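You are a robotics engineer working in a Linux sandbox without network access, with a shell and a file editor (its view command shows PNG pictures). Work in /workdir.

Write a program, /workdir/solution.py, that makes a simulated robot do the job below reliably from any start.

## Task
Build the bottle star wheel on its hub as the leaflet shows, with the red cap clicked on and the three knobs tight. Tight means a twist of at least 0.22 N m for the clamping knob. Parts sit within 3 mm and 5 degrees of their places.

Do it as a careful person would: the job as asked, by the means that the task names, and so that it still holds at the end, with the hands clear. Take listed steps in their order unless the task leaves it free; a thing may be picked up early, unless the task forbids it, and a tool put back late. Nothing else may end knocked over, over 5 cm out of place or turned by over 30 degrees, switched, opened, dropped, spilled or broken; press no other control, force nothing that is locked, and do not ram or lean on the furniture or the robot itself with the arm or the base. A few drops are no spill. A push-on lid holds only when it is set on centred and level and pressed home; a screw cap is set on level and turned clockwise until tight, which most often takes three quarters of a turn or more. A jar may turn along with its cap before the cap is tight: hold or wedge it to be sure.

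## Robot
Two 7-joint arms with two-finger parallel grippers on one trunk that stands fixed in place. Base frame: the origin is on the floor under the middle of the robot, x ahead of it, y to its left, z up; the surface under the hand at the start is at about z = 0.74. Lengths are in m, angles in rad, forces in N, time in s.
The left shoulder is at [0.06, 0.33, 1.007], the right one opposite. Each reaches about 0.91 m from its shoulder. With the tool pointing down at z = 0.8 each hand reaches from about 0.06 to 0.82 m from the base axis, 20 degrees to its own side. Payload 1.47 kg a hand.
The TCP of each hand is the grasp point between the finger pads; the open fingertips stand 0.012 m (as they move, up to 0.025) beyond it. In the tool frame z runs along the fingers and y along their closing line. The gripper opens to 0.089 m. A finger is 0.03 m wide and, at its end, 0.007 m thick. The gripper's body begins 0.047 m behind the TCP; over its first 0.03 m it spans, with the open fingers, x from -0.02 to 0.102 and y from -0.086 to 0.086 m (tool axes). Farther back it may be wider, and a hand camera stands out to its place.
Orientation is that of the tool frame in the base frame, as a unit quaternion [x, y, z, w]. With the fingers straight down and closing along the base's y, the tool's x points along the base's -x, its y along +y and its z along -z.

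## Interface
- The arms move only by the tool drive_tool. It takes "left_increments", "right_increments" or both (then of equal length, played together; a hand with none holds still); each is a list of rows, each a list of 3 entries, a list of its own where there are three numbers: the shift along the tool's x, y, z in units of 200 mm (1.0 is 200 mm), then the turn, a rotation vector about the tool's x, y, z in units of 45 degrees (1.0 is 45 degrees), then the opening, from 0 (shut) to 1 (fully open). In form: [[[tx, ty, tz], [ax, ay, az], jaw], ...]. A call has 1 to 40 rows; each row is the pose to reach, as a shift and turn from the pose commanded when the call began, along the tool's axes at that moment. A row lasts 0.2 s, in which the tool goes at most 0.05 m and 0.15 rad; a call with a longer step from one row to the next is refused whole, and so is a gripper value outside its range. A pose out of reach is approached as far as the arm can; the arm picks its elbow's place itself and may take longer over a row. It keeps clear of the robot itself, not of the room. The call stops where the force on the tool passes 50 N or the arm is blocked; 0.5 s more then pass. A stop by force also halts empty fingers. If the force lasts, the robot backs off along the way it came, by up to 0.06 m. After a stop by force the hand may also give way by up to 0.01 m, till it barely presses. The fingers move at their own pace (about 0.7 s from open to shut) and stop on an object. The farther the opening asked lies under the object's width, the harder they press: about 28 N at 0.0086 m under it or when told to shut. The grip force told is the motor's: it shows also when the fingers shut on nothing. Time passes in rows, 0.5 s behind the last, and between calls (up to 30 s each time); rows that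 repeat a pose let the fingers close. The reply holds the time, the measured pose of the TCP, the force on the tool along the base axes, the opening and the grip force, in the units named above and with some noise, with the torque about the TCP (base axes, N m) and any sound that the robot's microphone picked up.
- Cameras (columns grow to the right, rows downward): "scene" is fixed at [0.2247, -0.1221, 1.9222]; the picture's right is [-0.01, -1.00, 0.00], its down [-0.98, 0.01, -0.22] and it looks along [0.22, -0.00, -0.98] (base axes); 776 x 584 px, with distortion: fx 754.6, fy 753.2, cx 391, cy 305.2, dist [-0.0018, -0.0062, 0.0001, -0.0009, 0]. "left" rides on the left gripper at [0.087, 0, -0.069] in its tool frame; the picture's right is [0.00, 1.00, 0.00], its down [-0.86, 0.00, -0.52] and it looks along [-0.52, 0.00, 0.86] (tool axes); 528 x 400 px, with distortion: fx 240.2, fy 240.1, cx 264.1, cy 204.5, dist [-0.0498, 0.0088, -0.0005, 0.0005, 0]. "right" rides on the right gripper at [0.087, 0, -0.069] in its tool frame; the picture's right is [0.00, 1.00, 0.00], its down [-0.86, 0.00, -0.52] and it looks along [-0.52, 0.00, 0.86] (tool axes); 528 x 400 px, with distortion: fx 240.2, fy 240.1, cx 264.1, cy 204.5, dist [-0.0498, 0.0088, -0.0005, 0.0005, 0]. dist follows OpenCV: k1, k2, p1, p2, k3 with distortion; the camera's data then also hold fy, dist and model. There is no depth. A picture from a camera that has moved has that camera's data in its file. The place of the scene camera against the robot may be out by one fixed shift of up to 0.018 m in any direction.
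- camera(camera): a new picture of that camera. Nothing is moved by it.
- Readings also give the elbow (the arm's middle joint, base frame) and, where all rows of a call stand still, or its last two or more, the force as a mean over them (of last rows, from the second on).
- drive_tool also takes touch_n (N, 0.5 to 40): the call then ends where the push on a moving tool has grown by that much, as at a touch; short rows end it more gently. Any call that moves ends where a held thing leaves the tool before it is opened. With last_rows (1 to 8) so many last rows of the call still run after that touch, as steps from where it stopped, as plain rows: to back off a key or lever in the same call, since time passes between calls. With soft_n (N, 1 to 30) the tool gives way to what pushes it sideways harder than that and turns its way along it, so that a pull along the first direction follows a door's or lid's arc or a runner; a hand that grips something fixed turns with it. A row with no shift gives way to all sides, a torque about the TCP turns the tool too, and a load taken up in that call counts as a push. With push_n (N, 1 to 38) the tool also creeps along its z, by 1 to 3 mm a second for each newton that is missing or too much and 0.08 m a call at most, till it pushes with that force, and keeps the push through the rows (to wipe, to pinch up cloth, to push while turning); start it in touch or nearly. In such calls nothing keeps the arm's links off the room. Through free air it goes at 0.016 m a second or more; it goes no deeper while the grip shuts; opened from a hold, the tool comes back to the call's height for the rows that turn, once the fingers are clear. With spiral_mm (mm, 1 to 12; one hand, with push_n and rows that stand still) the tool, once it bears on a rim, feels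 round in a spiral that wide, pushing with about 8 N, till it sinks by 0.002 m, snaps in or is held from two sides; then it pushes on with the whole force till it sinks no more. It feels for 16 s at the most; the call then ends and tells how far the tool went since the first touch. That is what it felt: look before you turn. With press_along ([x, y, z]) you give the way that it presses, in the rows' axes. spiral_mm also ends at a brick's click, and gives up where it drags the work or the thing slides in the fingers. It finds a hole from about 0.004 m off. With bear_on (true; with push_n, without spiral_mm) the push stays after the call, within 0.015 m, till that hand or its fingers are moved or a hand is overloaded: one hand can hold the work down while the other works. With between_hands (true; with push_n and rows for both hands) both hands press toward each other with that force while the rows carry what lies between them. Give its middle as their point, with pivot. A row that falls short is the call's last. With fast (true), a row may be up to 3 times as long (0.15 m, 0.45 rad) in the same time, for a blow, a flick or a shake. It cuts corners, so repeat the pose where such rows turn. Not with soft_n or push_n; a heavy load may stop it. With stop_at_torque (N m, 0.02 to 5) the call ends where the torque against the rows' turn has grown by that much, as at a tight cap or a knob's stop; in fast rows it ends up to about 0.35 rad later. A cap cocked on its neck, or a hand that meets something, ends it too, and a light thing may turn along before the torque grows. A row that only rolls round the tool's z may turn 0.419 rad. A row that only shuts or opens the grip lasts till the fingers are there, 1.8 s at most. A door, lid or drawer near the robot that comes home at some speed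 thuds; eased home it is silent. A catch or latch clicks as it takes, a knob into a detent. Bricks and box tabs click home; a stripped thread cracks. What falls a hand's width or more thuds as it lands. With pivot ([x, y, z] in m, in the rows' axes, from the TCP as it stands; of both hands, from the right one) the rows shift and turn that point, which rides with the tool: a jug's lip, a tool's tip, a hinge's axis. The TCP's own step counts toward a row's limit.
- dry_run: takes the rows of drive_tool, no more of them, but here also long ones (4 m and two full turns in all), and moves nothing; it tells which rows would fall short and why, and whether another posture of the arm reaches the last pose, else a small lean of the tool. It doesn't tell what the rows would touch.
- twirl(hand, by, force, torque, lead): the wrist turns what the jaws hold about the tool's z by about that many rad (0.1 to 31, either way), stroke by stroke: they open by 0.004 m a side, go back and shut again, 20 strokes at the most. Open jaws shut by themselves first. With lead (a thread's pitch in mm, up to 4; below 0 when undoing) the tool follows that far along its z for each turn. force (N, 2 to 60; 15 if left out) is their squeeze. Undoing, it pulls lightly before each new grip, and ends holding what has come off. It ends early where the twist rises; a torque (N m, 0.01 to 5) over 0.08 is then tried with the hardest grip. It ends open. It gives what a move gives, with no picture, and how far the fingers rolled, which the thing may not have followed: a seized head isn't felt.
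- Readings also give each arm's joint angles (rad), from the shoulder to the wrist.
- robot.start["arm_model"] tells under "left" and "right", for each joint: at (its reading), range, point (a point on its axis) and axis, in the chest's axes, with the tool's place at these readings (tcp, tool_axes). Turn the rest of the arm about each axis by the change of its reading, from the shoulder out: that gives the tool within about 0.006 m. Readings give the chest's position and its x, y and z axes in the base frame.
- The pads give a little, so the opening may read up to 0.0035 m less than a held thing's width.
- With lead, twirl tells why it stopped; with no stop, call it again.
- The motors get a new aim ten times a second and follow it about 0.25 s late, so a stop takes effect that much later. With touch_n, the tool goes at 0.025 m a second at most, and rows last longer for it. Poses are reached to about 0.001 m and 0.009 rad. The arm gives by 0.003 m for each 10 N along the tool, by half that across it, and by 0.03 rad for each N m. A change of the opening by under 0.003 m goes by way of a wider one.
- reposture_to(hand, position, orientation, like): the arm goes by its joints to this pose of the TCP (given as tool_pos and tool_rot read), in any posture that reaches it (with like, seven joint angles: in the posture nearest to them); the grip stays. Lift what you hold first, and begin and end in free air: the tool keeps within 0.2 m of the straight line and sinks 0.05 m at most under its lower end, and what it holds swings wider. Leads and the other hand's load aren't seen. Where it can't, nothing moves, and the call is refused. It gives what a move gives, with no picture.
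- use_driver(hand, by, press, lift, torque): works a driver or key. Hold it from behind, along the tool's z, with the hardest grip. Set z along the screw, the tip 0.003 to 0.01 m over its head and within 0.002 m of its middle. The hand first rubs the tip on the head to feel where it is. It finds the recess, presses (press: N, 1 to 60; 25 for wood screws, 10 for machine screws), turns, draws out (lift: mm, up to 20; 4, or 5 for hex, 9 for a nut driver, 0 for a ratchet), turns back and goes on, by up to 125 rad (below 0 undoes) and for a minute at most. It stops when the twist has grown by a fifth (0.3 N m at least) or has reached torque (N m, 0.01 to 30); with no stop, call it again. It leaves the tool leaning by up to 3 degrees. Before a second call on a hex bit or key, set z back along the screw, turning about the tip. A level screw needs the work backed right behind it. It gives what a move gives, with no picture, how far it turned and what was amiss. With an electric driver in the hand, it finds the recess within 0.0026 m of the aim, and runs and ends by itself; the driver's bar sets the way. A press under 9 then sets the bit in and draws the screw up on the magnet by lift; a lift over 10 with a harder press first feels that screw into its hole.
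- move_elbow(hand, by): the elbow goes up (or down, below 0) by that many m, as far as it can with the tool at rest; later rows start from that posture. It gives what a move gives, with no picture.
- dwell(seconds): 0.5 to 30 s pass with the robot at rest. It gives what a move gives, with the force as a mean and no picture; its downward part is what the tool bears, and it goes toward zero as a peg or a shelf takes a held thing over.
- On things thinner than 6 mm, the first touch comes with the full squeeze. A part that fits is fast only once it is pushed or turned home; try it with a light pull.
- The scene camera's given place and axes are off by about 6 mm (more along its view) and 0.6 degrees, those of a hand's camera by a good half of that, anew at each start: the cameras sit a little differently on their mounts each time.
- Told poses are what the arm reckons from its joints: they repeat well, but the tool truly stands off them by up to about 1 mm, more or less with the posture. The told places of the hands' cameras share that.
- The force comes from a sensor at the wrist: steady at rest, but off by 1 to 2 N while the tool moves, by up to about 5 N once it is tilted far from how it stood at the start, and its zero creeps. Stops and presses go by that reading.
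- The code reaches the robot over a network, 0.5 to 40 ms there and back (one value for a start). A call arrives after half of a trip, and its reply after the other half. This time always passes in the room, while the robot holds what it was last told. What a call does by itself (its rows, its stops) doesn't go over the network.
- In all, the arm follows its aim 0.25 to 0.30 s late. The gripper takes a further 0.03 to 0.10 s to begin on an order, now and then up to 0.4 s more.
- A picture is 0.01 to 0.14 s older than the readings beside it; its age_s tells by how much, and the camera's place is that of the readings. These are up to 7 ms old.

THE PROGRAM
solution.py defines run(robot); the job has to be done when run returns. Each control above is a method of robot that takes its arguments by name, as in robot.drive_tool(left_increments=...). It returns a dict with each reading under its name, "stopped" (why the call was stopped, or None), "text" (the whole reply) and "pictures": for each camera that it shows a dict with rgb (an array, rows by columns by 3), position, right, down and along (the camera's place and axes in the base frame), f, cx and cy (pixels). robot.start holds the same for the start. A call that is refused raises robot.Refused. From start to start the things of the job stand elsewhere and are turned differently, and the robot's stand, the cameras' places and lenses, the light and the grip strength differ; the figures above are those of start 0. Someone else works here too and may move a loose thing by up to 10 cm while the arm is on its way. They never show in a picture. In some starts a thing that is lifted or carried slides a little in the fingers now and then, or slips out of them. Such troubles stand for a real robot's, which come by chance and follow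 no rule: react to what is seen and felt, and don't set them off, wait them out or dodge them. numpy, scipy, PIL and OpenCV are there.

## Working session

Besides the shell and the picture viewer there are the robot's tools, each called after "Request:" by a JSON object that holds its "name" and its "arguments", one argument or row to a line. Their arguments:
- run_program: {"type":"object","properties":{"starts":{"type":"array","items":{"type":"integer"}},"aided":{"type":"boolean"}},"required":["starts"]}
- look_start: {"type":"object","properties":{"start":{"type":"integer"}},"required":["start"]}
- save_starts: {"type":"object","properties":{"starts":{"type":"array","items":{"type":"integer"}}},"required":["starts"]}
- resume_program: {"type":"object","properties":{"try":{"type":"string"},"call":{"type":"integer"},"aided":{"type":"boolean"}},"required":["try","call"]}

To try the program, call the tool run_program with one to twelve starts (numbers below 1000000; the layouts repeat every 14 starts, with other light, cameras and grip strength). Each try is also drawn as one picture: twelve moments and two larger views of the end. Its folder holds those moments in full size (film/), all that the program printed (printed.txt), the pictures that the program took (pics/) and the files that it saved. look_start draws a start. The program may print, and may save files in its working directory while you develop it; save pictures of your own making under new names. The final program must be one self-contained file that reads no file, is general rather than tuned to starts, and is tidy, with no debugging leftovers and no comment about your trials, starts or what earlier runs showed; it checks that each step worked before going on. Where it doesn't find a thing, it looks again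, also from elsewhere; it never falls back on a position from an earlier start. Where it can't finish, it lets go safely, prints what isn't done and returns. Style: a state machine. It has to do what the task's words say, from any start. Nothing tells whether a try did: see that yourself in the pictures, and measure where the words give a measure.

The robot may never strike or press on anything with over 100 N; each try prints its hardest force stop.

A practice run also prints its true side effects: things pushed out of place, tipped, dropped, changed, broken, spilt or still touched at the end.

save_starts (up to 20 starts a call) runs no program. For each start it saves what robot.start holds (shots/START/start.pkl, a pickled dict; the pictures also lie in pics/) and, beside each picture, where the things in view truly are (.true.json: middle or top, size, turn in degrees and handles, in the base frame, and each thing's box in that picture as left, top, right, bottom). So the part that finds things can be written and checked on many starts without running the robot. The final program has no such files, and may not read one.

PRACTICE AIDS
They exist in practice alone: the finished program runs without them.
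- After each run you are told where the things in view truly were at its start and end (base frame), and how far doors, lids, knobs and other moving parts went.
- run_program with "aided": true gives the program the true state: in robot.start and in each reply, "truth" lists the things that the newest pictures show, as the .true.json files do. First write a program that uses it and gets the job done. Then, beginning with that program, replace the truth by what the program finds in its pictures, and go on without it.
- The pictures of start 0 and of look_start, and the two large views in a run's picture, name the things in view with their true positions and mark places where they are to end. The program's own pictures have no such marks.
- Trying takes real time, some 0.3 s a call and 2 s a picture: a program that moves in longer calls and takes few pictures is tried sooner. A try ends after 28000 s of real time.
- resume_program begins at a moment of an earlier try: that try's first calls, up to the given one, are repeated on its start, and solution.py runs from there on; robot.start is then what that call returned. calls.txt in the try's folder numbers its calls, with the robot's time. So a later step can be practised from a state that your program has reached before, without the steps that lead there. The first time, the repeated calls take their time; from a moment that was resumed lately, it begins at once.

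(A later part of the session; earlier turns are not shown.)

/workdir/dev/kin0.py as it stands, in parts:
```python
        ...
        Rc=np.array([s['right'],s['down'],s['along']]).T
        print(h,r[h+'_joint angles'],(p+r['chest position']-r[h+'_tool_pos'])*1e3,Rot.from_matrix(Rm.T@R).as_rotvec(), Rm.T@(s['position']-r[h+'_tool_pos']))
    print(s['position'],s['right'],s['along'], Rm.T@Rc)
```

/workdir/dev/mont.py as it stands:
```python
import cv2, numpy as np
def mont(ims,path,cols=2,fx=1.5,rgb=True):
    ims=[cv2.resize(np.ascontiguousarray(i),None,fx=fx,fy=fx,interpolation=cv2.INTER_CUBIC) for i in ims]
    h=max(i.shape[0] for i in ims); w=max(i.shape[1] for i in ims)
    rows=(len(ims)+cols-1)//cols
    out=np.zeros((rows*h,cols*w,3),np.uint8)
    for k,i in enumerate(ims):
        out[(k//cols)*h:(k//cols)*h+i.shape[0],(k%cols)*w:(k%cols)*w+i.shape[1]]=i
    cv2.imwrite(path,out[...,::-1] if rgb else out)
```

View /workdir/view/a.png

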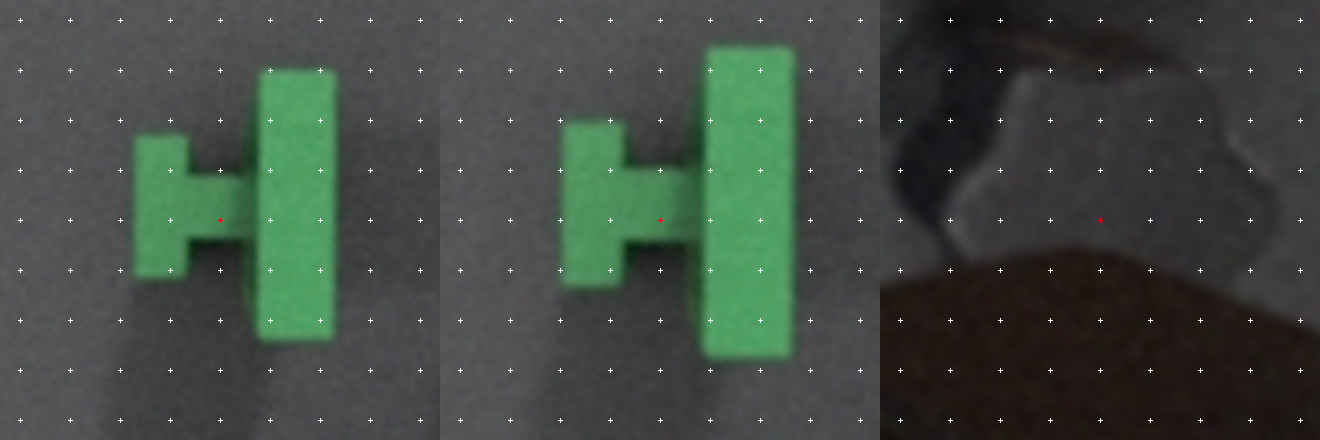

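```bash
mkdir -p /workdir/dev/src; cd /workdir/dev/src; cat > 00_head.py <<'E'
"""Builds the bottle star wheel on its hub, in the order of the leaflet.

Every part is a stack of prisms.  The hand cameras fit these models to the edges in
their pictures; a planner picks grips that are clear of everything seen; a state
machine fetches each part, stands it upright if need be, fits it and checks it.
"""
import cv2
import numpy as np
from scipy import ndimage
from scipy.spatial.transform import Rotation

MM = 0.001
DEG = np.pi / 180
UP = np.array([0.0, 0.0, 1.0])
HANDS = ("left", "right")


class Trouble(Exception):
    """A step did not go as planned; the state machine looks again and retries."""


# ---------------------------------------------------------------- poses (4 x 4)

def frame(position=(0, 0, 0), axes=None):
    pose = np.eye(4)
    pose[:3, 3] = position
    if axes is not None:
        pose[:3, :3] = axes
    return pose


def turned(vector):
    return cv2.Rodrigues(np.asarray(vector, float))[0]


def turn_of(axes):
    return Rotation.from_matrix(axes).as_rotvec()


def about(axis, angle):
    return frame(axes=turned(np.eye(3)["xyz".index(axis)] * angle))


def inverse(pose):
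    return frame(-pose[:3, :3].T @ pose[:3, 3], pose[:3, :3].T)


def apply(pose, points):
    return np.asarray(points) @ pose[:3, :3].T + pose[:3, 3]


def shifted(pose, shift):
    return frame(pose[:3, 3] + shift, pose[:3, :3])


def nudged(pose, twist):
    """The pose shifted by twist[:3] and turned about its own origin by twist[3:]."""
    return frame(pose[:3, 3] + twist[:3], turned(twist[3:]) @ pose[:3, :3])


def twist_to(pose, goal):
    return np.r_[goal[:3, 3] - pose[:3, 3], turn_of(goal[:3, :3] @ pose[:3, :3].T)]


def unit(vectors):
    vectors = np.asarray(vectors, float)
    return vectors / np.maximum(np.linalg.norm(vectors, axis=-1, keepdims=True), 1e-12)


def heading(pose):
    return np.arctan2(pose[1, 0], pose[0, 0])


def lean(pose):
    return np.arccos(np.clip(pose[2, 2], -1, 1))


def wrapped(angle, period=2 * np.pi):
    return (angle + period / 2) % period - period / 2


def upright(position, yaw=0.0):
    return frame(position) @ about("z", yaw)


def tool_down(position, yaw=0.0, tilt=0.0):
    """A tool pose; at yaw 0 the camera is on the robot's side, and a tilt raises it."""
    return upright(position, yaw) @ about("y", np.pi + tilt)
E
cat > 10_shapes.py <<'E'


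# ---------------------------------------------------------------- shapes

def circle(radius, centre=(0, 0), sides=32):
    angles = np.arange(sides) * 2 * np.pi / sides
    return np.c_[np.cos(angles), np.sin(angles)] * radius + centre


def oblong(x0, x1, y0, y1):
    return np.array([(x0, y0), (x1, y0), (x1, y1), (x0, y1)], float)


def spun(points, angle):
    return np.asarray(points, float) @ about("z", angle)[:2, :2].T


def ring_of(count, radius):
    return circle(radius, sides=count)


class Prism:
    """An outline with holes, drawn counter-clockwise in mm and raised from z0 to z1."""

    def __init__(self, z0, z1, outline, holes=()):
        self.z0, self.z1 = z0 * MM, z1 * MM
        self.loops = [np.asarray(outline) * MM] + [np.asarray(h)[::-1] * MM for h in holes]
        low, high = self.loops[0].min(0), self.loops[0].max(0)
        self.centre = (low + high) / 2
        self.radius = np.linalg.norm(self.loops[0] - self.centre, axis=1).max()
        self.cell = max(0.2 * MM, (high - low).max() / 600)
        self.corner = low - 3 * MM
        size = np.ceil((high + 3 * MM - self.corner) / self.cell).astype(int)
        inside = np.zeros(size[::-1], np.uint8)
        cv2.fillPoly(inside, [np.round((l - self.corner) / self.cell * 16).astype(np.int32)
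                              for l in self.loops], 1, shift=4)
        self.field = self.cell * (ndimage.distance_transform_edt(1 - inside)
                                  - ndimage.distance_transform_edt(inside) + inside)

    def flat_distance(self, xy):
        """Signed distance from the outline, below zero inside the material."""
        cells = (xy - self.corner) / self.cell
        held = np.clip(cells, 0, np.array(self.field.shape[::-1]) - 1)
        index = np.rint(held).astype(int)
        return (self.field[index[..., 1], index[..., 0]]
                + np.linalg.norm(cells - held, axis=-1) * self.cell)

    def distance(self, points):
        flat = self.flat_distance(points[..., :2])
        high = np.maximum(self.z0 - points[..., 2], points[..., 2] - self.z1)
        return (np.hypot(np.maximum(flat, 0), np.maximum(high, 0))
                + np.minimum(np.maximum(flat, high), 0))

    def hides(self, points, eye):
        """Which of the points this prism hides from the eye."""
        ray = eye - points
        with np.errstate(divide="ignore", invalid="ignore"):
            ends = (np.array([self.z0 + 0.2 * MM, self.z1 - 0.2 * MM]) - points[:, 2:]) / ray[:, 2:]
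            length = np.maximum(np.linalg.norm(ray[:, :2], axis=1), 1e-9)
            nearest = ((self.centre - points[:, :2]) * ray[:, :2]).sum(1) / length ** 2
            miss = np.linalg.norm(points[:, :2] + nearest[:, None] * ray[:, :2] - self.centre, axis=1)
            half = np.sqrt(self.radius ** 2 - miss ** 2) / length
            enter = np.maximum(np.maximum(ends.min(1), nearest - half), 0)
            leave = np.minimum(np.minimum(ends.max(1), nearest + half), 1)
        hidden = enter < leave
        if hidden.any():
            along = np.linspace(enter[hidden], leave[hidden], 12, axis=1)[..., None]
            path = points[hidden, None, :2] + along * ray[hidden, None, :2]
            hidden[hidden] = self.flat_distance(path).min(1) < -0.3 * MM - self.cell / 2
        return hidden

    def walls(self, spacing):
        """Points along the outlines, with the direction and the outward normal there."""
        points, tangents = [], []
        for loop in self.loops:
            sides = np.roll(loop, -1, 0) - loop
            run = np.r_[0, np.cumsum(np.linalg.norm(sides, axis=1))]
            count = max(8, int(run[-1] / spacing))
            at = (np.arange(count) + 0.5) * run[-1] / count
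            side = np.searchsorted(run, at) - 1
            tangents.append(unit(sides)[side])
            points.append(loop[side] + tangents[-1] * (at - run[side])[:, None])
        tangents = np.vstack(tangents)
        return np.vstack(points), tangents, np.c_[tangents[:, 1], -tangents[:, 0]]

    def edges(self, spacing):
        """Rows of: point, direction, the normals of the two faces, and whether it is a crease."""
        points, tangents, normals = self.walls(spacing)
        one = np.ones(len(points))
        rows = [np.c_[points, z * one, tangents, 0 * one, 0 * points, facing * one, normals, 0 * one, one]
                for z, facing in ((self.z0, -1), (self.z1, 1))]
        count = int((self.z1 - self.z0) / spacing)
        heights = self.z0 + (np.arange(count) + 0.5) * (self.z1 - self.z0) / max(count, 1)
        for loop in self.loops:
            after = unit(np.roll(loop, -1, 0) - loop)[:, ::-1] * [1, -1]
            before = np.roll(after, 1, 0)
            crease = (after * before).sum(1) < 0.75
            one = np.ones(len(loop))
            rows += [np.c_[loop, z * one, 0 * loop, one, before, 0 * one, after, 0 * one, crease]
                     for z in heights]
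        return np.vstack(rows)

    def skin(self, spacing):
        rim = self.walls(spacing)[0]
        heights = np.linspace(self.z0, self.z1, int((self.z1 - self.z0) / spacing) + 2)
        low, high = self.loops[0].min(0), self.loops[0].max(0)
        grid = np.mgrid[low[0]:high[0]:1.5 * spacing, low[1]:high[1]:1.5 * spacing].reshape(2, -1).T
        face = grid[self.flat_distance(grid) < -spacing / 2]
        return np.vstack([np.c_[rim, np.full(len(rim), z)] for z in heights]
                         + [np.c_[face, np.full(len(face), z)] for z in (self.z0, self.z1)])


class Shape:
    """A rigid thing made of prisms; fold is its symmetry about z, 0 for a round thing."""

    def __init__(self, name, prisms, spacing, fold, colour=None):
        self.name, self.prisms, self.fold, self.colour = name, prisms, fold, colour
        edges, skin = [], []
        for prism in prisms:
            rows = prism.edges(spacing * MM)
            beside = rows[:, :3] + 0.4 * MM * (rows[:, 6:9] + rows[:, 9:12])
            flush = rows[:, :3] + 0.5 * MM * (rows[:, 6:9] - rows[:, 9:12])
            others = [p for p in prisms if p is not prism]
            buried = np.zeros(len(rows), bool)
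            for other in others:
                step = other.distance(rows[:, :3] + 0.5 * MM * (rows[:, 6:9] + 2 * rows[:, 9:12]))
                buried |= (other.distance(flush) < 0) & (other.distance(beside) > 0) & (step < 1.2 * MM)
                buried |= other.distance(rows[:, :3] + 0.5 * MM * (rows[:, 9:12] - rows[:, 6:9])) < 0
            edges.append(rows[~buried])
            skin.append(prism.skin(max(2.0, spacing) * MM))
        self.edges, self.skin = np.vstack(edges), np.vstack(skin)
        self.height = max(p.z1 for p in prisms)
        self.middle = np.array([0, 0, self.height / 2])
        self.radius = np.linalg.norm(self.skin[:, :2], axis=1).max()
        self.reach = np.linalg.norm(self.skin - self.middle, axis=1).max()

    def distance(self, points):
        return np.min([p.distance(points) for p in self.prisms], axis=0)

    def hides(self, points, eye):
        return np.any([p.hides(points, eye) for p in self.prisms], axis=0)
E
cat > /workdir/dev/measure_models.py <<'E'
def plate(R=110,pc=116,pr=42.5,flat=72,fw=15,nw=4,hw=8.2,h0=59,h1=65.5,hole=4.4,bore=12.4,bc=42,th=12):
    x=(R*R-pr*pr+pc*pc)/(2*pc); a1=np.arctan2(np.sqrt(R*R-x*x),pc-x); a0=np.arcsin((fw+3)/pr)
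    arc=[(pc-pr*np.cos(a),pr*np.sin(a)) for a in np.linspace(a0,a1,10)]
    half=np.array([(h0,hw),(h1,hw),(h1,nw),(flat,nw),(flat,fw)]+arc)
    tip=spun([(R,0)],30*DEG)
    sec=np.vstack([(half*[1,-1])[::-1],half,tip])
    out=np.vstack([spun(sec,(30+60*k)*DEG) for k in range(6)])
    return Shape('plate',[Prism(0,th,out,[circle(bore)]+[circle(hole,c,16) for c in ring_of(6,bc)])],2.5,6,'orange')
def pad(x0=-10.5,x1=-4.7,x2=3,x3=10.5,hw=7.6,nw=3.5,fw=13,h=70,hr=54):
    prof=[(x0,-hw),(x1,-hw),(x1,-nw),(x2,-nw),(x2,-fw),(x3,-fw),(x3,fw),(x2,fw),(x2,nw),(x1,nw),(x1,hw),(x0,hw)]
    return Shape('pad',[Prism(0,hr,np.array(prof)),Prism(hr,h,oblong(x2,x3,-fw,fw))],1.5,1,'green')
def hub(b=70,bh=10,r=66,z0=18,z1=30,pr=12,ph=103,sr=8,sh=112,st=4,sth=106,bc=42):
    return Shape('hub',[Prism(0,bh,oblong(-b,b,-b,b)),Prism(z0,z1,circle(r,sides=64)),Prism(z1,ph,circle(pr)),Prism(ph,sh,circle(sr))]+[Prism(z1,sth,circle(st,c,16)) for c in ring_of(3,bc)],2.5,1)
def disc(r=68,t=6,br=20,h=20,bore=12.5,hole=4.4,bc=42):
    return Shape('disc',[Prism(0,t,circle(r,sides=64),[circle(bore)]+[circle(hole,c,16) for c in ring_of(6,bc)]),Prism(t,h,circle(br),[circle(bore)])],2.5,6,'blue')
def spacer(r=10,h=30,hole=4.5):
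    return Shape('spacer',[Prism(0,h,circle(r),[circle(hole,sides=16)])],1.2,0)
def cap(r=15,h=16):
    return Shape('cap',[Prism(0,h,circle(r))],1.5,0,'red')
def washer(r=11,h=2.5,hole=4.5):
    return Shape('washer',[Prism(0,h,circle(r),[circle(hole,sides=16)])],1.2,0,'brass')
def knob(r=7.5,z=27,h=41,R=15.5,amp=1.6,hole=4):
    a=np.arange(48)*2*np.pi/48
    return Shape('knob',[Prism(0,z,circle(r,sides=24),[circle(hole,sides=16)]),Prism(z,h,np.c_[np.cos(a),np.sin(a)]*(R+amp*np.cos(6*a))[:,None])],1.2,6)
E
cat > 20_vision.py <<'E'


# ---------------------------------------------------------------- pictures

CAMERA = frame((0.0868, 0, -0.0691), np.array([(0, 1, 0), (-0.8559, 0, -0.5171), (-0.5171, 0, 0.8559)]).T)
CHROMA = 2.0      # weight of a step in colour against a step in brightness
HUES = {"green": (-0.91, -0.42), "orange": (0.76, -0.65), "blue": (-0.55, 0.84),
        "red": (0.95, -0.31), "brass": (0.45, -0.89), "wood": (0.60, -0.80)}


def fingertip(opening):
    """How far the fingertips stand beyond the TCP."""
    return np.sqrt(0.055 ** 2 - (opening / 2 - 0.009) ** 2) - 0.030


def gripper_boxes(opening):
    """The hand as boxes along the tool's axes: rows of middle and half size, fingers first."""
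    tip, inner = fingertip(opening), opening / 2
    boxes = []
    for side in (1, -1):
        for width, y0, y1, z0, z1 in ((0.0155, 0, 0.007, -0.011, 0), (0.016, 0, 0.014, -0.046, -0.011),
                                      (0.014, 0.002, 0.024, -0.058, -0.044), (0.009, 0, 0.038, -0.070, -0.054),
                                      (0.009, 0, 0.048, -0.095, -0.064)):
            boxes.append((0, side * (inner + (y0 + y1) / 2), tip + (z0 + z1) / 2, width, (y1 - y0) / 2, (z1 - z0) / 2))
    boxes += [(0, 0, -0.061, 0.026, 0.052, 0.015), (0, 0, -0.13, 0.038, 0.054, 0.055),
              (0, 0, -0.24, 0.05, 0.05, 0.06), (-0.045, 0, -0.098, 0.012, 0.02, 0.02),
              (0.088, 0, -0.08, 0.018, 0.014, 0.016), (0.055, 0, -0.105, 0.02, 0.006, 0.018)]
    return np.array(boxes)


class View:
    """One picture of a hand camera, with the pose that the tool had."""

    def __init__(self, picture, hand, opening, mounts):
        self.hand, self.opening, self.mounts = hand, opening, mounts
        axes = np.array([picture["right"], picture["down"], picture["along"]]).T
        self.tool = frame(picture["position"], Rotation.from_matrix(axes).as_matrix()) @ inverse(CAMERA)
        self.focal = np.array([picture["f"], picture.get("fy", picture["f"])])
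        self.centre = np.array([picture["cx"], picture["cy"]])
        self.lens = np.asarray(picture.get("dist", np.zeros(5)), float)
        self.rgb = np.ascontiguousarray(picture["rgb"])
        self.size = np.array(self.rgb.shape[1::-1])
        tones = cv2.cvtColor(self.rgb, cv2.COLOR_RGB2YCrCb).astype(np.float32)
        tones[..., 1:] = (tones[..., 1:] - 128) * CHROMA
        self.tones = cv2.GaussianBlur(tones, (0, 0), 0.7)
        self.clear = self._clear_of_hand()

    @property
    def camera(self):
        return self.tool @ self.mounts[self.hand]

    def _pixels(self, local):
        depth = np.maximum(local[..., 2], 1e-3)
        x, y = np.clip(local[..., 0] / depth, -2, 2), np.clip(local[..., 1] / depth, -2, 2)
        k1, k2, p1, p2, k3 = self.lens
        r2 = x * x + y * y
        gain = 1 + r2 * (k1 + r2 * (k2 + r2 * k3))
        bent = np.stack([x * gain + 2 * p1 * x * y + p2 * (r2 + 2 * x * x),
                         y * gain + p1 * (r2 + 2 * y * y) + 2 * p2 * x * y], -1)
        return bent * self.focal + self.centre

    def project(self, points):
        return self._pixels(apply(inverse(self.camera), points))

    def rays(self, pixels):
        matrix = np.array([(self.focal[0], 0, self.centre[0]), (0, self.focal[1], self.centre[1]), (0, 0, 1)])
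        flat = cv2.undistortPoints(np.asarray(pixels, float).reshape(-1, 1, 2), matrix, self.lens)[:, 0]
        return np.c_[flat, np.ones(len(flat))] @ self.camera[:3, :3].T

    def at_height(self, pixels, height):
        rays, eye = self.rays(pixels), self.camera[:3, 3]
        return eye + rays * (height - eye[2]) / np.minimum(rays[:, 2:], -1e-3)

    def _clear_of_hand(self):
        clear = np.ones(self.size[::-1], np.uint8)
        signs = np.array([(x, y, z) for x in (-1, 1) for y in (-1, 1) for z in (-1, 1)])
        for box in gripper_boxes(self.opening)[:11]:
            corners = apply(inverse(self.mounts[self.hand]), box[:3] + signs * (box[3:] + 1 * MM))
            hull = cv2.convexHull(self._pixels(corners).astype(np.int32))
            cv2.fillConvexPoly(clear, hull, 0)
        clear[[0, -1]] = 0
        clear[:, [0, -1]] = 0
        return cv2.erode(clear, np.ones((5, 5), np.uint8))

    def sample(self, image, pixels, how=cv2.INTER_LINEAR):
        flat = pixels.reshape(-1, 2).astype(np.float32)
        rows = np.zeros((-(-len(flat) // 1024) * 1024 or 1024, 2), np.float32)
        rows[:len(flat)] = flat
        values = cv2.remap(image, rows.reshape(-1, 1024, 2), None, how, borderMode=cv2.BORDER_REPLICATE)
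        return values.reshape(-1, *image.shape[2:])[:len(flat)].reshape(*pixels.shape[:-1], *image.shape[2:])

    def sees(self, pixels):
        return self.sample(self.clear, pixels, cv2.INTER_NEAREST) > 0


# ---------------------------------------------------------------- fitting a model to edges

def hidden_by(things, points, eye):
    """Which points are hidden from the eye by any of the (shape, pose) pairs."""
    hidden = np.zeros(len(points), bool)
    if not len(points):
        return hidden
    target = points.mean(0)
    spread = np.linalg.norm(points - target, axis=1).max()
    for shape, pose in things:
        offset, ray = apply(pose, shape.middle) - target, eye - target
        share = np.clip(offset @ ray / (ray @ ray), 0, 1)
        if np.linalg.norm(offset - share * ray) < shape.reach + spread:
            back = inverse(pose)
            hidden |= shape.hides(apply(back, points), apply(back, eye))
    return hidden


class Outline:
    """The edges of a shape that show in a view, and the steps in the picture near each."""

    def __init__(self, shape, pose, view, others, reach):
        self.view = view
        eye = apply(inverse(pose), view.camera[:3, 3])
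        rows = shape.edges
        sight = unit(eye - rows[:, :3])
        first, second = (rows[:, 6:9] * sight).sum(1), (rows[:, 9:12] * sight).sum(1)
        rim = first * second < 0
        showing = rim | ((rows[:, 12] > 0) & (np.minimum(first, second) > 0.12))
        rows, rim, sight = rows[showing], rim[showing], sight[showing]
        outward = unit(rows[:, 6:9] + rows[:, 9:12])
        showing = ~shape.hides(rows[:, :3] + 0.1 * MM * outward, eye)
        self.expected = showing.sum()
        points = apply(pose, rows[:, :3])
        pixels = view.project(points)
        along = view.project(apply(pose, rows[:, :3] + MM * rows[:, 3:6])) - pixels
        across = view.project(apply(pose, rows[:, :3] + MM * outward)) - pixels
        scale = view.focal[0] * MM / np.linalg.norm(eye)
        showing &= view.sees(pixels) & (np.linalg.norm(along, axis=1) > 0.25 * scale)
        showing[showing] = ~hidden_by(others, points[showing], view.camera[:3, 3])
        along = unit(along[showing])
        normals = np.c_[along[:, 1], -along[:, 0]]
        self.normals = normals * np.where((normals * across[showing]).sum(1) < 0, -1, 1)[:, None]
        self.points, self.pixels = rows[showing, :3], pixels[showing]
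        side = unit(np.cross(rows[showing, 3:6], sight[showing]))
        side *= np.sign((side * outward[showing]).sum(1))[:, None]
        beyond = self.points + side * 2.0 * MM / scale - 0.3 * sight[showing] * np.linalg.norm(eye)
        self.border = rim[showing] & ~shape.hides(beyond, eye)
        self._find_steps(along, shape.colour, reach)

    def _find_steps(self, along, colour, reach):
        """The three best steps across each edge: their offsets in pixels and their strengths."""
        offsets = np.arange(-reach - 1.5, reach + 1.6, 0.5)
        line = self.pixels[:, None] + offsets[:, None] * self.normals[:, None]
        tones = sum(self.view.sample(self.view.tones, line + k * along[:, None]) for k in (-1, 0, 1)) / 3
        change = (tones[:, 2:] - tones[:, :-2])
        level = np.sqrt((tones[:, 1:-1, 0] + 10) / 100)
        strength = np.linalg.norm(change, axis=2) / level
        if colour:
            fading = -(change[..., 1:] @ np.array(HUES[colour])) / level
            leaving = strength * np.clip(fading / 2.5, 0, 1)
            strength = np.where(self.border[:, None], leaving, strength)
        strength *= self.view.sees(line[:, 1:-1])
        left, middle, right = strength[:, :-2], strength[:, 1:-1], strength[:, 2:]
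        peaks = np.where((middle > left) & (middle >= right), middle, 0)
        best = np.argsort(-peaks, axis=1)[:, :3]
        left, middle, right, self.strengths = (np.take_along_axis(a, best, 1) for a in (left, middle, right, peaks))
        self.offsets = offsets[2:-2][best] + 0.25 * (left - right) / np.minimum(left - 2 * middle + right, -1e-6)

    def match(self, pose, width):
        """Residual in pixels and weight of each edge point at this pose."""
        moved = ((self.view.project(apply(pose, self.points)) - self.pixels) * self.normals).sum(1)
        residuals = self.offsets - moved[:, None]
        quality = np.clip((self.strengths - 2.0) / 8.0, 0, 1) * (1 + 0.3 * np.clip(self.strengths / 40, 0, 1)) / 1.3
        weights = quality / (1 + (residuals / width) ** 2) ** 2
        best = weights.argmax(1)[:, None]
        return np.take_along_axis(residuals, best, 1)[:, 0], np.take_along_axis(weights, best, 1)[:, 0]

    def slopes(self, pose):
        """Pixels across each edge per metre that its point moves."""
        camera = self.view.camera
        local = apply(inverse(camera) @ pose, self.points)
        depth = local[:, 2:]
        flat = np.c_[self.normals, -(self.normals * local[:, :2] / depth).sum(1)]
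        return flat * self.view.focal[0] / depth @ camera[:3, :3].T

    def equations(self, pose, width):
        """Normal equations for the twist of the shape, with the arm's own doubt worked in."""
        residuals, weights = self.match(pose, width)
        slopes = self.slopes(pose)
        jacobian = np.c_[slopes, np.cross(self.points @ pose[:3, :3].T, slopes)]
        weights = weights / (1 + weights.sum() / 150) / 0.4 ** 2
        matrix = jacobian.T @ (jacobian * weights[:, None])
        soften = np.linalg.inv(np.eye(6) + matrix * np.array([0.15 * MM] * 3 + [0.001] * 3) ** 2)
        return soften @ matrix, soften @ jacobian.T @ (residuals * weights)


def doubt(shift, tilt, spin=None, height=None):
    """How firmly a fit is tied to its first pose, from spreads in mm and degrees."""
    spreads = [shift * MM, shift * MM, (height or shift) * MM, tilt * DEG, tilt * DEG, (spin or tilt) * DEG]
    return np.diag(1 / np.array(spreads) ** 2)


def fit(shape, pose, views, others=(), prior=None, reaches=(6, 3, 2)):
    """Refines a pose on the edges in the views; gives the pose and the share of edges found."""
    start = pose
    prior = doubt(15, 20) if prior is None else prior
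    for reach in reaches:
        outlines = [Outline(shape, pose, view, others, reach) for view in views]
        outlines = [o for o in outlines if len(o.points) > 5]
        for width in (reach, reach * 0.6, reach * 0.4, reach * 0.4):
            matrix, vector = prior.copy(), prior @ twist_to(pose, start)
            for outline in outlines:
                part = outline.equations(pose, width)
                matrix, vector = matrix + part[0], vector + part[1]
            pose = nudged(pose, np.linalg.solve(matrix, vector))
    return pose, agreement(outlines, pose)


def agreement(outlines, pose):
    weights = [o.match(pose, 1.5)[1] for o in outlines]
    return sum(w.sum() for w in weights) / (sum(len(w) for w in weights) + 10)


def calibrate(shape, pose, views, others=()):
    """Finds how the cameras really sit on the hands from views of one thing at rest."""
    mounts = views[0].mounts
    hands = sorted({view.hand for view in views})
    size = 6 + 6 * len(hands)
    for reach in (9, 6, 3, 2, 2):
        outlines = [Outline(shape, pose, view, others, reach) for view in views]
        for width in (reach, reach * 0.6, reach * 0.4):
            matrix, vector = np.zeros((size, size)), np.zeros(size)
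            matrix[:6, :6] = doubt(20, 20)
            for outline in outlines:
                view, k = outline.view, 6 + 6 * hands.index(outline.view.hand)
                axes, arm = view.tool[:3, :3], pose[:3, 3] - view.camera[:3, 3]
                link = np.zeros((6, size))
                link[:, :6] = np.eye(6)
                link[:3, k:k + 3] = link[3:, k + 3:k + 6] = -axes
                link[:3, k + 3:k + 6] = np.cross(arm, axes.T).T
                part = outline.equations(pose, width)
                matrix, vector = matrix + link.T @ part[0] @ link, vector + link.T @ part[1]
            for k, hand in zip(range(6, size, 6), hands):
                matrix[k:k + 6, k:k + 6] += doubt(3, 0.4)
                vector[k:k + 6] += doubt(3, 0.4) @ twist_to(mounts[hand], CAMERA)
            step = np.linalg.solve(matrix, vector)
            pose = nudged(pose, step[:6])
            for k, hand in zip(range(6, size, 6), hands):
                mounts[hand] = nudged(mounts[hand], step[k:k + 6])
    return pose, agreement(outlines, pose)
E
cd /workdir; cat > dev/ld.py <<'E'
import glob,pickle,sys,time,json
for _f in sorted(glob.glob('/workdir/dev/src/*.py')): exec(compile(open(_f).read(),_f,'exec'))
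sys.path.insert(0,'/workdir/dev')
from mont import mont
np.set_printoptions(precision=2,suppress=True,linewidth=180)
def overlay(view,items,zoom=4,half=60,others=(),centre=None,flip=False):
    c=view.project(apply(items[0][1],items[0][0].middle)) if centre is None else np.array(centre)
    x0,y0=np.round(c-half).astype(int)
    im=cv2.warpAffine(view.rgb,np.array([[zoom,0,-x0*zoom],[0,zoom,-y0*zoom]],float),(int(2*half*zoom),int(2*half*zoom)),flags=cv2.INTER_CUBIC)
    for sh,T in items:
        o=Outline(sh,T,view,others,2); r,w=o.match(T,1.5)
        for p,ww in zip(o.pixels,w):
            cv2.circle(im,tuple(np.round((p-[x0,y0])*zoom).astype(int)),1,(0,255,255) if ww>0.4 else (255,0,255),-1)
    return im[::-1,::-1] if flip else im
def show(T): return np.r_[T[:3,3]*1000,np.degrees([heading(T),lean(T)])]
E
python3 - <<'E'
exec(open('dev/ld.py').read()); exec(open('dev/measure_models.py').read())
M=[]
for i in range(14):
    d=pickle.load(open(f'shots/{i}/start.pkl','rb'))
    for h in HANDS:
        p=d['pictures'][h]; T=frame(d[h+'_tool_pos'],Rotation.from_quat(d[h+'_tool_rot']).as_matrix())
        C=frame(p['position'],np.array([p['right'],p['down'],p['along']]).T)
        M.append(twist_to(CAMERA,inverse(T)@C)*1e3)
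print('mount',np.mean(M[::2],0),np.mean(M[1::2],0),np.std(M,0))
S=pickle.load(open('runs/004_start0/shots.pkl','rb'))
mounts={h:CAMERA.copy() for h in HANDS}
V=[View(s,s['cam'],0.0889,mounts) for s in S]
PL=plate()
t=time.time()
T,a=calibrate(PL,upright((0.575,0.12,0.758),8*DEG),V[:8]); print(show(T),a,twist_to(CAMERA,mounts['left'])*1e3,time.time()-t)
for v in V[:8]:
    T2,a=fit(PL,T,[v]); print(twist_to(T,T2)*1e3,a)
mont([overlay(V[i],[(PL,T)],2.5,160) for i in (0,6)],'view/a.png',2,1)
E
```

```text
mount [ 0.16 -0.12 -0.37 -0.06 -0.15  0.16] [-0.13 -0.01 -0.07 -0.05  0.26  0.61] [0.55 0.31 0.31 1.22 1.03 1.  ]
[574.59 119.3  758.52   7.76   0.04] 0.5947013064684138 [-2.46 -2.11  3.73  1.74  0.94 -1.86] 0.2252979278564453
[-0.11  0.28 -0.65  1.6   5.93 -2.71] 0.6111132185777621
[ 0.13 -0.03  0.21  2.54  1.09 -3.51] 0.5791566907278319
[ 0.11 -0.    0.12  1.06 -1.95 -3.17] 0.6154742035119469
[ 0.01 -0.2   0.17 -1.11  0.91 -2.44] 0.5619997239716917
[-0.14  0.08  0.82  4.11 -7.72  3.41] 0.6243332053237901
[-0.11 -0.19  0.06  0.35 -1.17  6.99] 0.5629738082890896
[ 0.08  0.08  0.07 -0.79  0.97  4.07] 0.5759788780298976
[ 0.07 -0.16 -0.27 -0.76 -6.24 -2.05] 0.6566960906962781
```

View /workdir/view/a.png

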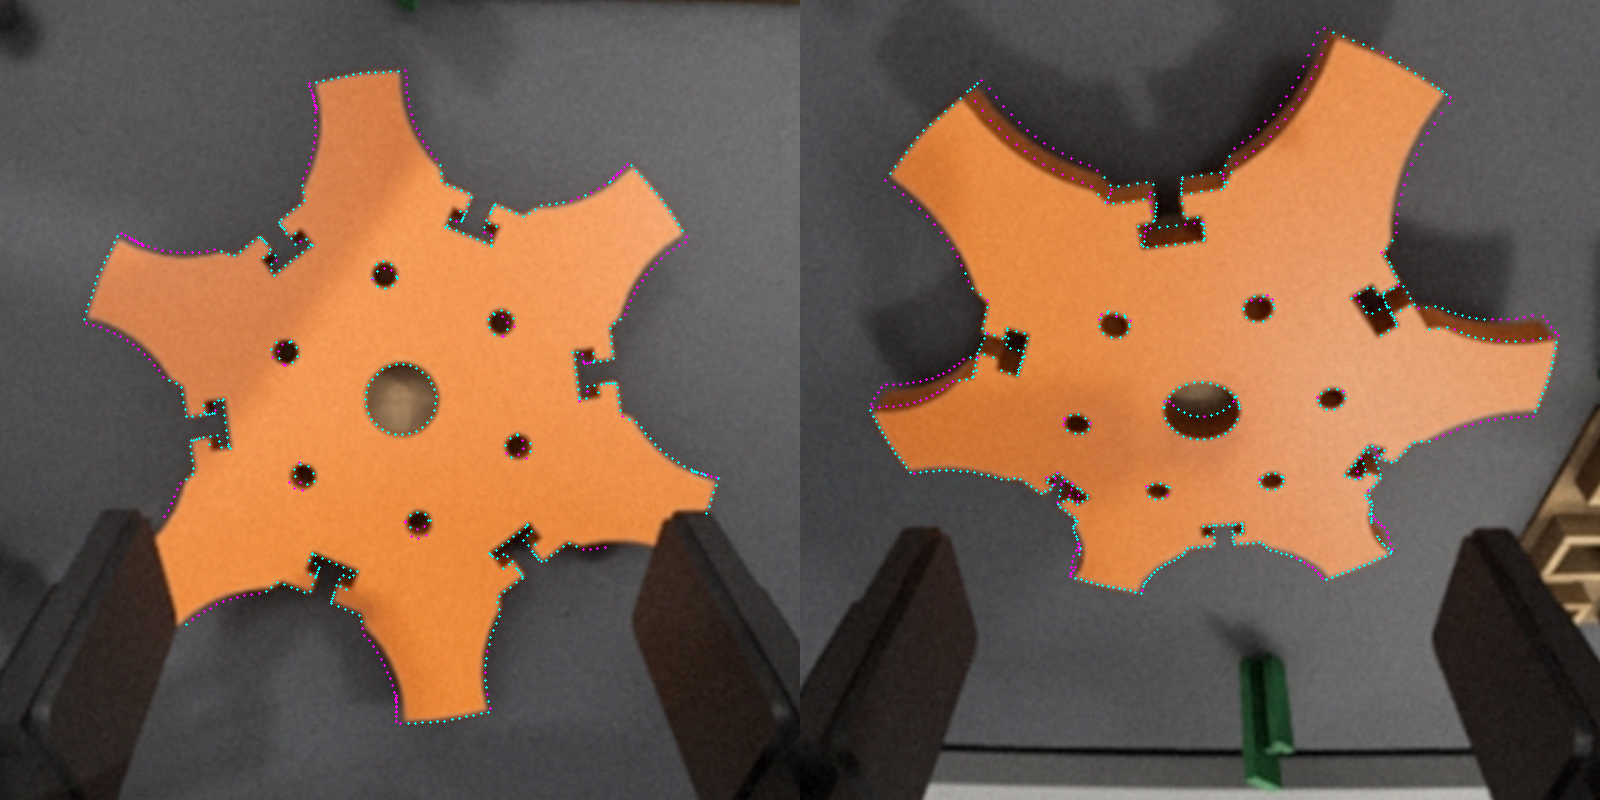

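```bash
cd /workdir; cat > dev/shapefit.py <<'E'
import inspect
from scipy.spatial import cKDTree
def refine(fn,free,insts,iters=6,par=None,cal=False,verbose=True,reach0=4):
    """insts: list of [pose, views, prior]"""
    par=dict({k:v.default for k,v in inspect.signature(fn).parameters.items()},**(par or {}))
    for it in range(iters):
        sh=fn(**par); reach=reach0 if it<2 else 2.5
        alts=[fn(**dict(par,**{k:par[k]+0.2})) for k in free]
        key=lambda e:np.c_[e[:,:3],e[:,6:12]*0.004]
        disp=[]
        for a in alts:
            j=cKDTree(key(a.edges)).query(key(sh.edges))[1]; d=a.edges[j,:3]-sh.edges[:,:3]
            t=a.edges[j,3:6]; d-=t*(d*t).sum(1,keepdims=True); d[np.linalg.norm(d,axis=1)>0.0006]=0; disp.append(d/0.2)
        tree=cKDTree(sh.edges[:,:3]); n=len(free); N=n+6*len(insts); H=np.eye(N)*1e-6; H[:n,:n]=np.eye(n)*0.5; g=np.zeros(N)
        for ii,I in enumerate(insts):
            if cal: I[0],_=calibrate(sh,I[0],I[1])
            I[0],ag=fit(sh,I[0],I[1],prior=I[2],reaches=(reach,)); T=I[0]; k=n+6*ii; H[k:k+6,k:k+6]+=I[2]
            for v in I[1]:
                o=Outline(sh,T,v,(),reach)
                if len(o.points)<5: continue
                r,w=o.match(T,reach*0.6); s=o.slopes(T); j=tree.query(o.points)[1]
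                J=np.zeros((len(r),N)); J[:,:n]=np.array([(d[j]@T[:3,:3].T*s).sum(1) for d in disp]).T
                J[:,k:k+6]=np.c_[s,np.cross(o.points@T[:3,:3].T,s)]
                H+=J.T@(J*w[:,None]); g+=J.T@(w*r)
        st=np.linalg.solve(H,g)
        for k,s in zip(free,st): par[k]+=s
        for ii,I in enumerate(insts): I[0]=nudged(I[0],st[n+6*ii:n+6*ii+6])
    if verbose: print(fn.__name__,{k:round(float(par[k]),2) for k in free},'agree %.2f'%ag,[show(I[0]) for I in insts])
    return par
E
cat > dev/m1.py <<'E'
exec(open('dev/ld.py').read()); exec(open('dev/measure_models.py').read()); exec(open('dev/shapefit.py').read())
S=pickle.load(open('runs/004_start0/shots.pkl','rb')); S3=pickle.load(open('runs/003_start0/shots.pkl','rb'))[:-1]
mounts={h:CAMERA.copy() for h in HANDS}
V=[View(s,s['cam'],0.0889,mounts) for s in S]; W=[View(s,s['cam'],0.0889,mounts) for s in S3]
E
python3 - <<'E'
exec(open('dev/m1.py').read())
PL=plate(pc=108,pr=39)
best=max([fit(PL,upright((0.563,-0.515,0.753),93*DEG)@about('z',a)@about('x',7*DEG)@about('z',-a),V[44:52],reaches=(10,6,3)) for a in np.arange(0,6.2,1)],key=lambda r:r[1]); print(show(best[0]),best[1])
I=[[upright((0.575,0.12,0.758),8*DEG),V[:8],doubt(15,20)],[best[0],V[44:52],doubt(15,20)]]
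par=refine(plate,'R pc pr flat fw nw hw h0 h1 hole bore bc th'.split(),I,8,dict(pc=108,pr=39),cal=True)
for h in HANDS: print(twist_to(CAMERA,mounts[h])*1e3)
PL=plate(**par)
for ii in I:
  for v in ii[1]:
    T2,a=fit(PL,ii[0],[v]); print(twist_to(ii[0],T2)*1e3,round(a,2))
pickle.dump(mounts,open('dev/mounts0.pkl','wb'))
mont([overlay(V[0],[(PL,I[0][0])],2.5,160),overlay(V[47],[(PL,I[1][0])],2.5,160)],'view/a.png',2,1)
E
```

```text
[ 563.82 -514.41  750.01   93.4     6.67] 0.440960927199742
plate {'R': 109.58, 'pc': 117.46, 'pr': 44.95, 'flat': 71.9, 'fw': 14.0, 'nw': 3.92, 'hw': 7.96, 'h0': 58.94, 'h1': 65.2, 'hole': 3.4, 'bore': 11.82, 'bc': 41.72, 'th': 10.98} agree 0.76 [array([574.54, 119.32, 759.4 ,   8.01,   0.07]), array([ 563.31, -514.62,  753.86,   93.23,    6.78])]
[-3.22 -2.25  4.3   1.61  2.38 -3.23]
[ 0.34 -1.42 -3.14 -1.51  1.01  1.37]
[-0.23  0.26 -0.78  2.49  1.18  0.35] 0.86
[0.18 0.14 0.1  0.83 0.76 0.64] 0.8
[ 0.16  0.05 -0.06 -0.92  0.23  0.2 ] 0.86
[-0.05 -0.25  0.04 -1.03  1.54  0.37] 0.8
[ 0.26  0.23  1.11  1.23 -0.54 -0.05] 0.82
[-0.08 -0.06 -0.06  0.22  0.48 -0.45] 0.81
[ 0.03  0.16 -0.04 -0.13 -0.55 -0.55] 0.82
[-0.34 -0.76  0.6   1.1  -1.28 -0.03] 0.79
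[-0.34 -0.27 -0.08 -2.61 -0.32 -0.85] 0.74
[ 0.22 -0.12  0.07 -0.32 -0.87 -0.12] 0.78
[ 0.04 -0.25 -0.25  0.35 -0.56 -0.21] 0.78
[-0.04 -0.12 -0.12 -0.75  0.14  0.75] 0.78
[-0.15 -0.03  0.81 -6.54  1.23  0.56] 0.81
[ 0.16  0.3   0.07  0.34  2.27 -0.04] 0.74
[ 0.21  0.09  0.03  0.87 -0.02 -0.15] 0.76
[-0.21  0.2   0.17 -0.9  -1.55 -0.52] 0.76
```

```bash
cd /workdir; python3 - <<'E'
import re
s=open('dev/src/20_vision.py').read()
s=s.replace("level = np.sqrt((tones[:, 1:-1, 0] + 10) / 100)","level = np.sqrt((tones[..., 0].mean(1, keepdims=True) + 10) / 100)")
open('dev/src/20_vision.py','w').write(s)
E
for g in 1.0 1.5 2.2; do python3 - <<E
exec(open('dev/m1.py').read())
g=$g
for v in V:
    rgb=(v.rgb.astype('f4')/128)**g*128/g**0.5
    t=cv2.cvtColor(rgb,cv2.COLOR_RGB2YCrCb); t[...,1:]=(t[...,1:]-0.5)*CHROMA; v.tones=cv2.GaussianBlur(t,(0,0),0.7)
mounts.update(pickle.load(open('dev/mounts0.pkl','rb')))
PL=plate(pc=117.5,pr=45)
best=max([fit(PL,upright((0.563,-0.515,0.753),93*DEG)@about('z',a)@about('x',7*DEG)@about('z',-a),V[44:52],reaches=(10,6,3)) for a in np.arange(0,6.2,1)],key=lambda r:r[1])
I=[[upright((0.575,0.12,0.758),8*DEG),V[:8],doubt(15,20)],[best[0],V[44:52],doubt(15,20)]]
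par=refine(plate,'R pc pr flat fw nw hw h0 h1 hole bore th'.split(),I,8,dict(pc=117.5,pr=45,fw=14),cal=True,reach0=3)
for h in HANDS: print(twist_to(CAMERA,mounts[h])*1e3)
E
done
```

```text
plate {'R': 109.88, 'pc': 117.76, 'pr': 45.23, 'flat': 72.0, 'fw': 14.17, 'nw': 4.12, 'hw': 8.27, 'h0': 58.89, 'h1': 65.73, 'hole': 3.83, 'bore': 12.21, 'th': 11.16} agree 0.78 [array([574.53, 119.31, 759.19,   8.  ,   0.02]), array([ 563.31, -514.54,  753.46,   93.3 ,    6.78])]
[-2.61 -2.34  3.66  1.1   1.54 -3.04]
[ 0.99 -1.49 -3.66 -1.02  0.19  0.08]
plate {'R': 109.85, 'pc': 117.7, 'pr': 45.29, 'flat': 71.93, 'fw': 14.31, 'nw': 4.23, 'hw': 8.41, 'h0': 58.78, 'h1': 65.9, 'hole': 4.0, 'bore': 12.41, 'th': 11.2} agree 0.79 [array([574.53, 119.3 , 759.07,   8.  ,   0.02]), array([ 563.31, -514.49,  753.31,   93.33,    6.79])]
[-2.5  -2.37  3.6   0.98  1.31 -3.03]
[ 1.14 -1.47 -3.68 -0.57 -0.19 -0.45]
plate {'R': 109.89, 'pc': 117.71, 'pr': 45.4, 'flat': 71.87, 'fw': 14.39, 'nw': 4.37, 'hw': 8.6, 'h0': 58.7, 'h1': 66.14, 'hole': 4.23, 'bore': 12.62, 'th': 11.17} agree 0.78 [array([574.54, 119.29, 759.06,   8.03,   0.01]), array([ 563.29, -514.44,  753.23,   93.36,    6.79])]
[-2.29 -2.42  3.37  1.02  1.   -3.51]
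[ 1.39 -1.51 -3.81 -0.32 -0.66 -1.16]
```

```bash
cd /workdir; cat >> dev/m1.py <<'E'
mounts['left']=nudged(CAMERA,np.array([-2.61,-2.34,3.66,1.1,1.54,-3.04])*1e-3); mounts['right']=nudged(CAMERA,np.array([0.99,-1.49,-3.66,-1.02,0.19,0.08])*1e-3)
def tri(obs):
    A=np.zeros((3,3)); b=np.zeros(3)
    for v,px in obs:
        d=unit(v.rays([px])[0]); M=np.eye(3)-np.outer(d,d); A+=M; b+=M@v.camera[:3,3]
    return np.linalg.solve(A,b)*1e3
def side(v,c,half=0.05,z0=0.735,z1=0.87,res=0.00016):
    d=np.array(c)-v.camera[:2,3]; d=unit(d); e=np.array([d[1],-d[0]])
    A,Z=np.meshgrid(np.arange(-half,half,res),np.arange(z1,z0,-res))
    P=np.dstack([c[0]+A*e[0],c[1]+A*e[1],Z]); px=v.project(P).astype('f4'); im=cv2.remap(v.rgb,px,None,cv2.INTER_CUBIC)
    for z in np.arange(0.74,z1,0.01):
        for a in np.arange(-5,6)*0.01: cv2.drawMarker(im,(int((a+half)/res),int((z1-z)/res)),(255,0,0) if abs(z-0.8)<1e-4 or abs(z-0.74)<1e-4 else (0,200,255),cv2.MARKER_CROSS,7)
    return im
E
python3 - <<'E'
exec(open('dev/m1.py').read())
print(tri([(V[23],(528-1-(165+(993-800)/2),400-1-(100+196/2))),(V[30],(527-(165+188/2),399-(100+32/2)))]))
ims=[side(V[30],(0.53,-0.15),0.075),side(V[40],(0.33,-0.173),0.02),side(V[34],(0.4335,-0.279),0.02)]
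cv2.imwrite('view/a.png',np.hstack(ims)[...,::-1])
E
```

```text
[ 530.18 -149.82  859.42]
```

View /workdir/view/a.png

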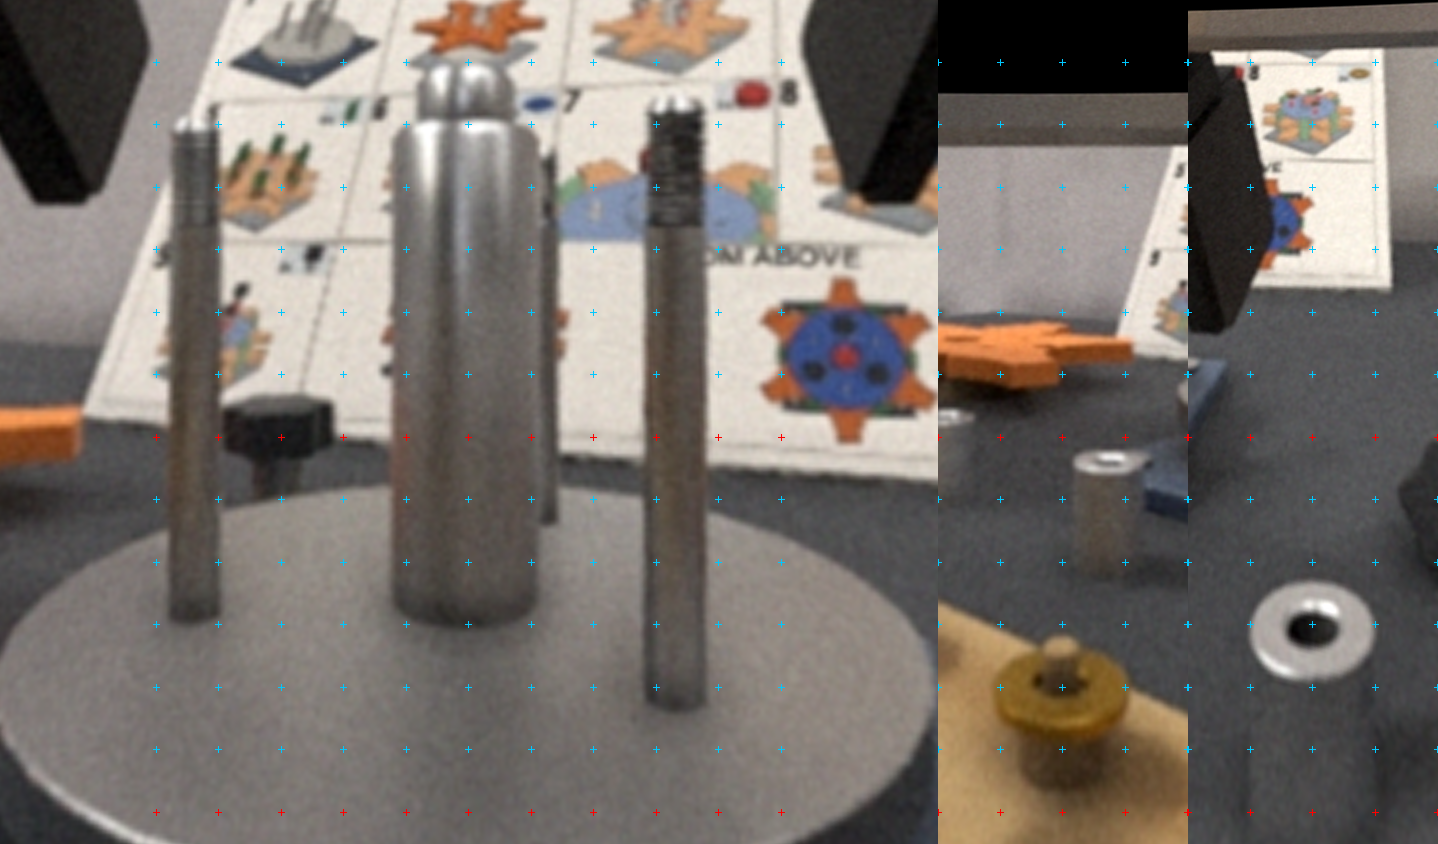

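```bash
cd /workdir; python3 - <<'E'
exec(open('dev/m1.py').read())
flat=doubt(10,0.01,10,0.01)
I=[[upright((0.53,-0.15,0.74)),V[23:31]+[W[0],W[2],W[3],W[5]],doubt(10,0.01,10,0.01)]]
ph=refine(hub,'b bh r z0 z1 pr ph sr sh st sth'.split(),I,10,dict(b=70,r=62,z0=24,z1=35,ph=110,sr=7.5,sh=120,sth=113),reach0=6); H=(hub(**ph),I[0][0])
I=[[upright((0.534,0.349,0.74),40*DEG),V[8:12]+W[14:17],doubt(10,0.01,10,10)]]
pp=refine(pad,'x1 x2 x3 hw nw fw h hr'.split(),I); P=(pad(**pp),I[0][0])
I=[[upright((0.408,-0.548,0.74),-76*DEG+90*DEG),V[41:44]+W[7:9],doubt(10,0.01,10,0.01)]]
pd=refine(disc,'r t br h bore hole'.split(),I,8,reach0=6); D=(disc(**pd),I[0][0])
I=[[upright((0.433,-0.279,0.74)),V[31:35]+V[23:26],doubt(10,0.01,0.01,0.01)]]
ps=refine(spacer,'r h hole'.split(),I); SP=(spacer(**ps),I[0][0])
I=[[upright((0.33,-0.173,0.758)),V[38:41]+[W[11]],doubt(10,0.01,0.01,0.01)],[upright((0.33,-0.12,0.758)),V[38:41]+[W[11]],doubt(10,0.01,0.01,0.01)]]
pw=refine(washer,'r h hole'.split(),I); WA=(washer(**pw),I[0][0])
def px(col,row,x,y): return (527-(165+(x-400*col)/2),399-(100+(y-380*row)/2))
k1=tri([(V[32],px(2,1,1030,483)),(V[33],px(3,1,1379,560)),(V[34],px(0,2,175,955))]); print('knob',k1)
k2=tri([(V[33],px(3,1,1503,460)),(V[34],px(0,2,268,868))]); print('knob inv',k2)
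c=tri([(V[36],px(1,2,572,955)),(V[37],px(2,2,977,935))]); print('cap',c)
K=knob(); best=max([fit(K,upright((k1[0]*MM,k1[1]*MM,0.74),a),V[31:35]+V[23:25],prior=flat,reaches=(4,2)) for a in np.arange(0,1,0.25)],key=lambda r:r[1])
I=[[best[0],V[31:35]+V[23:25]+[W[2],W[9]],flat],[upright((0.638,-0.048,0.74),2*DEG),[V[14],V[29],V[30],V[28],W[6],W[12],W[13],W[2]],flat]]
pk=refine(knob,'r z h R amp'.split(),I,8); KN=(knob(**pk),I[0][0])
C=cap(); best=max([fit(C,frame(c*MM)@about('y',a)@frame((0,0,-0.016)),V[35:38]+[W[10]],prior=doubt(10,20,0.01)) for a in (-0.3,0,0.3)],key=lambda r:r[1])
I=[[best[0],V[35:38]+[W[10]],doubt(10,20,0.01)]]; pc=refine(cap,['r','h'],I); CP=(cap(**pc),I[0][0])
mont([overlay(V[30],[H],1.6,125,flip=True),overlay(V[25],[H],1.6,125),overlay(V[11],[P],2.5,80,flip=True),overlay(V[43],[D],1.6,125,flip=True),overlay(V[34],[KN],5,40,flip=True),overlay(V[32],[KN],5,40),overlay(V[37],[CP],5,40,flip=True),overlay(V[40],[WA],5,40,flip=True)],'view/a.png',4,1)
E
```

```text
hub {'b': 74.18, 'bh': 8.79, 'r': 67.54, 'z0': 33.84, 'z1': 34.5, 'pr': 11.81, 'ph': 109.16, 'sr': 7.43, 'sh': 118.32, 'st': 3.68, 'sth': 109.69} agree 0.64 [array([ 530.29, -149.31,  740.09,   -0.01,    0.04])]
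pad {'x1': -4.59, 'x2': 2.34, 'x3': 9.82, 'hw': 7.9, 'nw': 3.58, 'fw': 12.71, 'h': 66.17, 'hr': 49.47} agree 0.68 [array([533.88, 348.53, 744.22,  39.27,   0.  ])]
disc {'r': 67.64, 't': 5.18, 'br': 19.41, 'h': 18.74, 'bore': 12.49, 'hole': 4.01} agree 0.71 [array([ 407.87, -548.39,  739.99,   14.29,    0.01])]
spacer {'r': 9.81, 'h': 29.31, 'hole': 4.3} agree 0.64 [array([ 433.55, -278.64,  739.99,   -0.  ,    0.01])]
washer {'r': 10.59, 'h': 2.56, 'hole': 4.78} agree 0.62 [array([ 330.23, -172.54,  758.  ,   -0.  ,    0.01]), array([ 330.19, -119.58,  758.  ,   -0.  ,    0.  ])]
knob [ 491.34 -310.68  756.32]
knob inv [ 516.18 -354.1   780.89]
cap [ 292.29 -351.99  758.74]
knob {'r': 7.65, 'z': 27.05, 'h': 39.76, 'R': 15.09, 'amp': 1.4} agree 0.54 [array([ 490.22, -309.96,  739.99,   30.69,    0.  ]), array([638.09, -47.75, 740.  ,   1.89,   0.02])]
cap {'r': 14.61, 'h': 15.24} agree 0.73 [array([ 297.1 , -352.67,  745.41,   -0.53,   20.05])]
```

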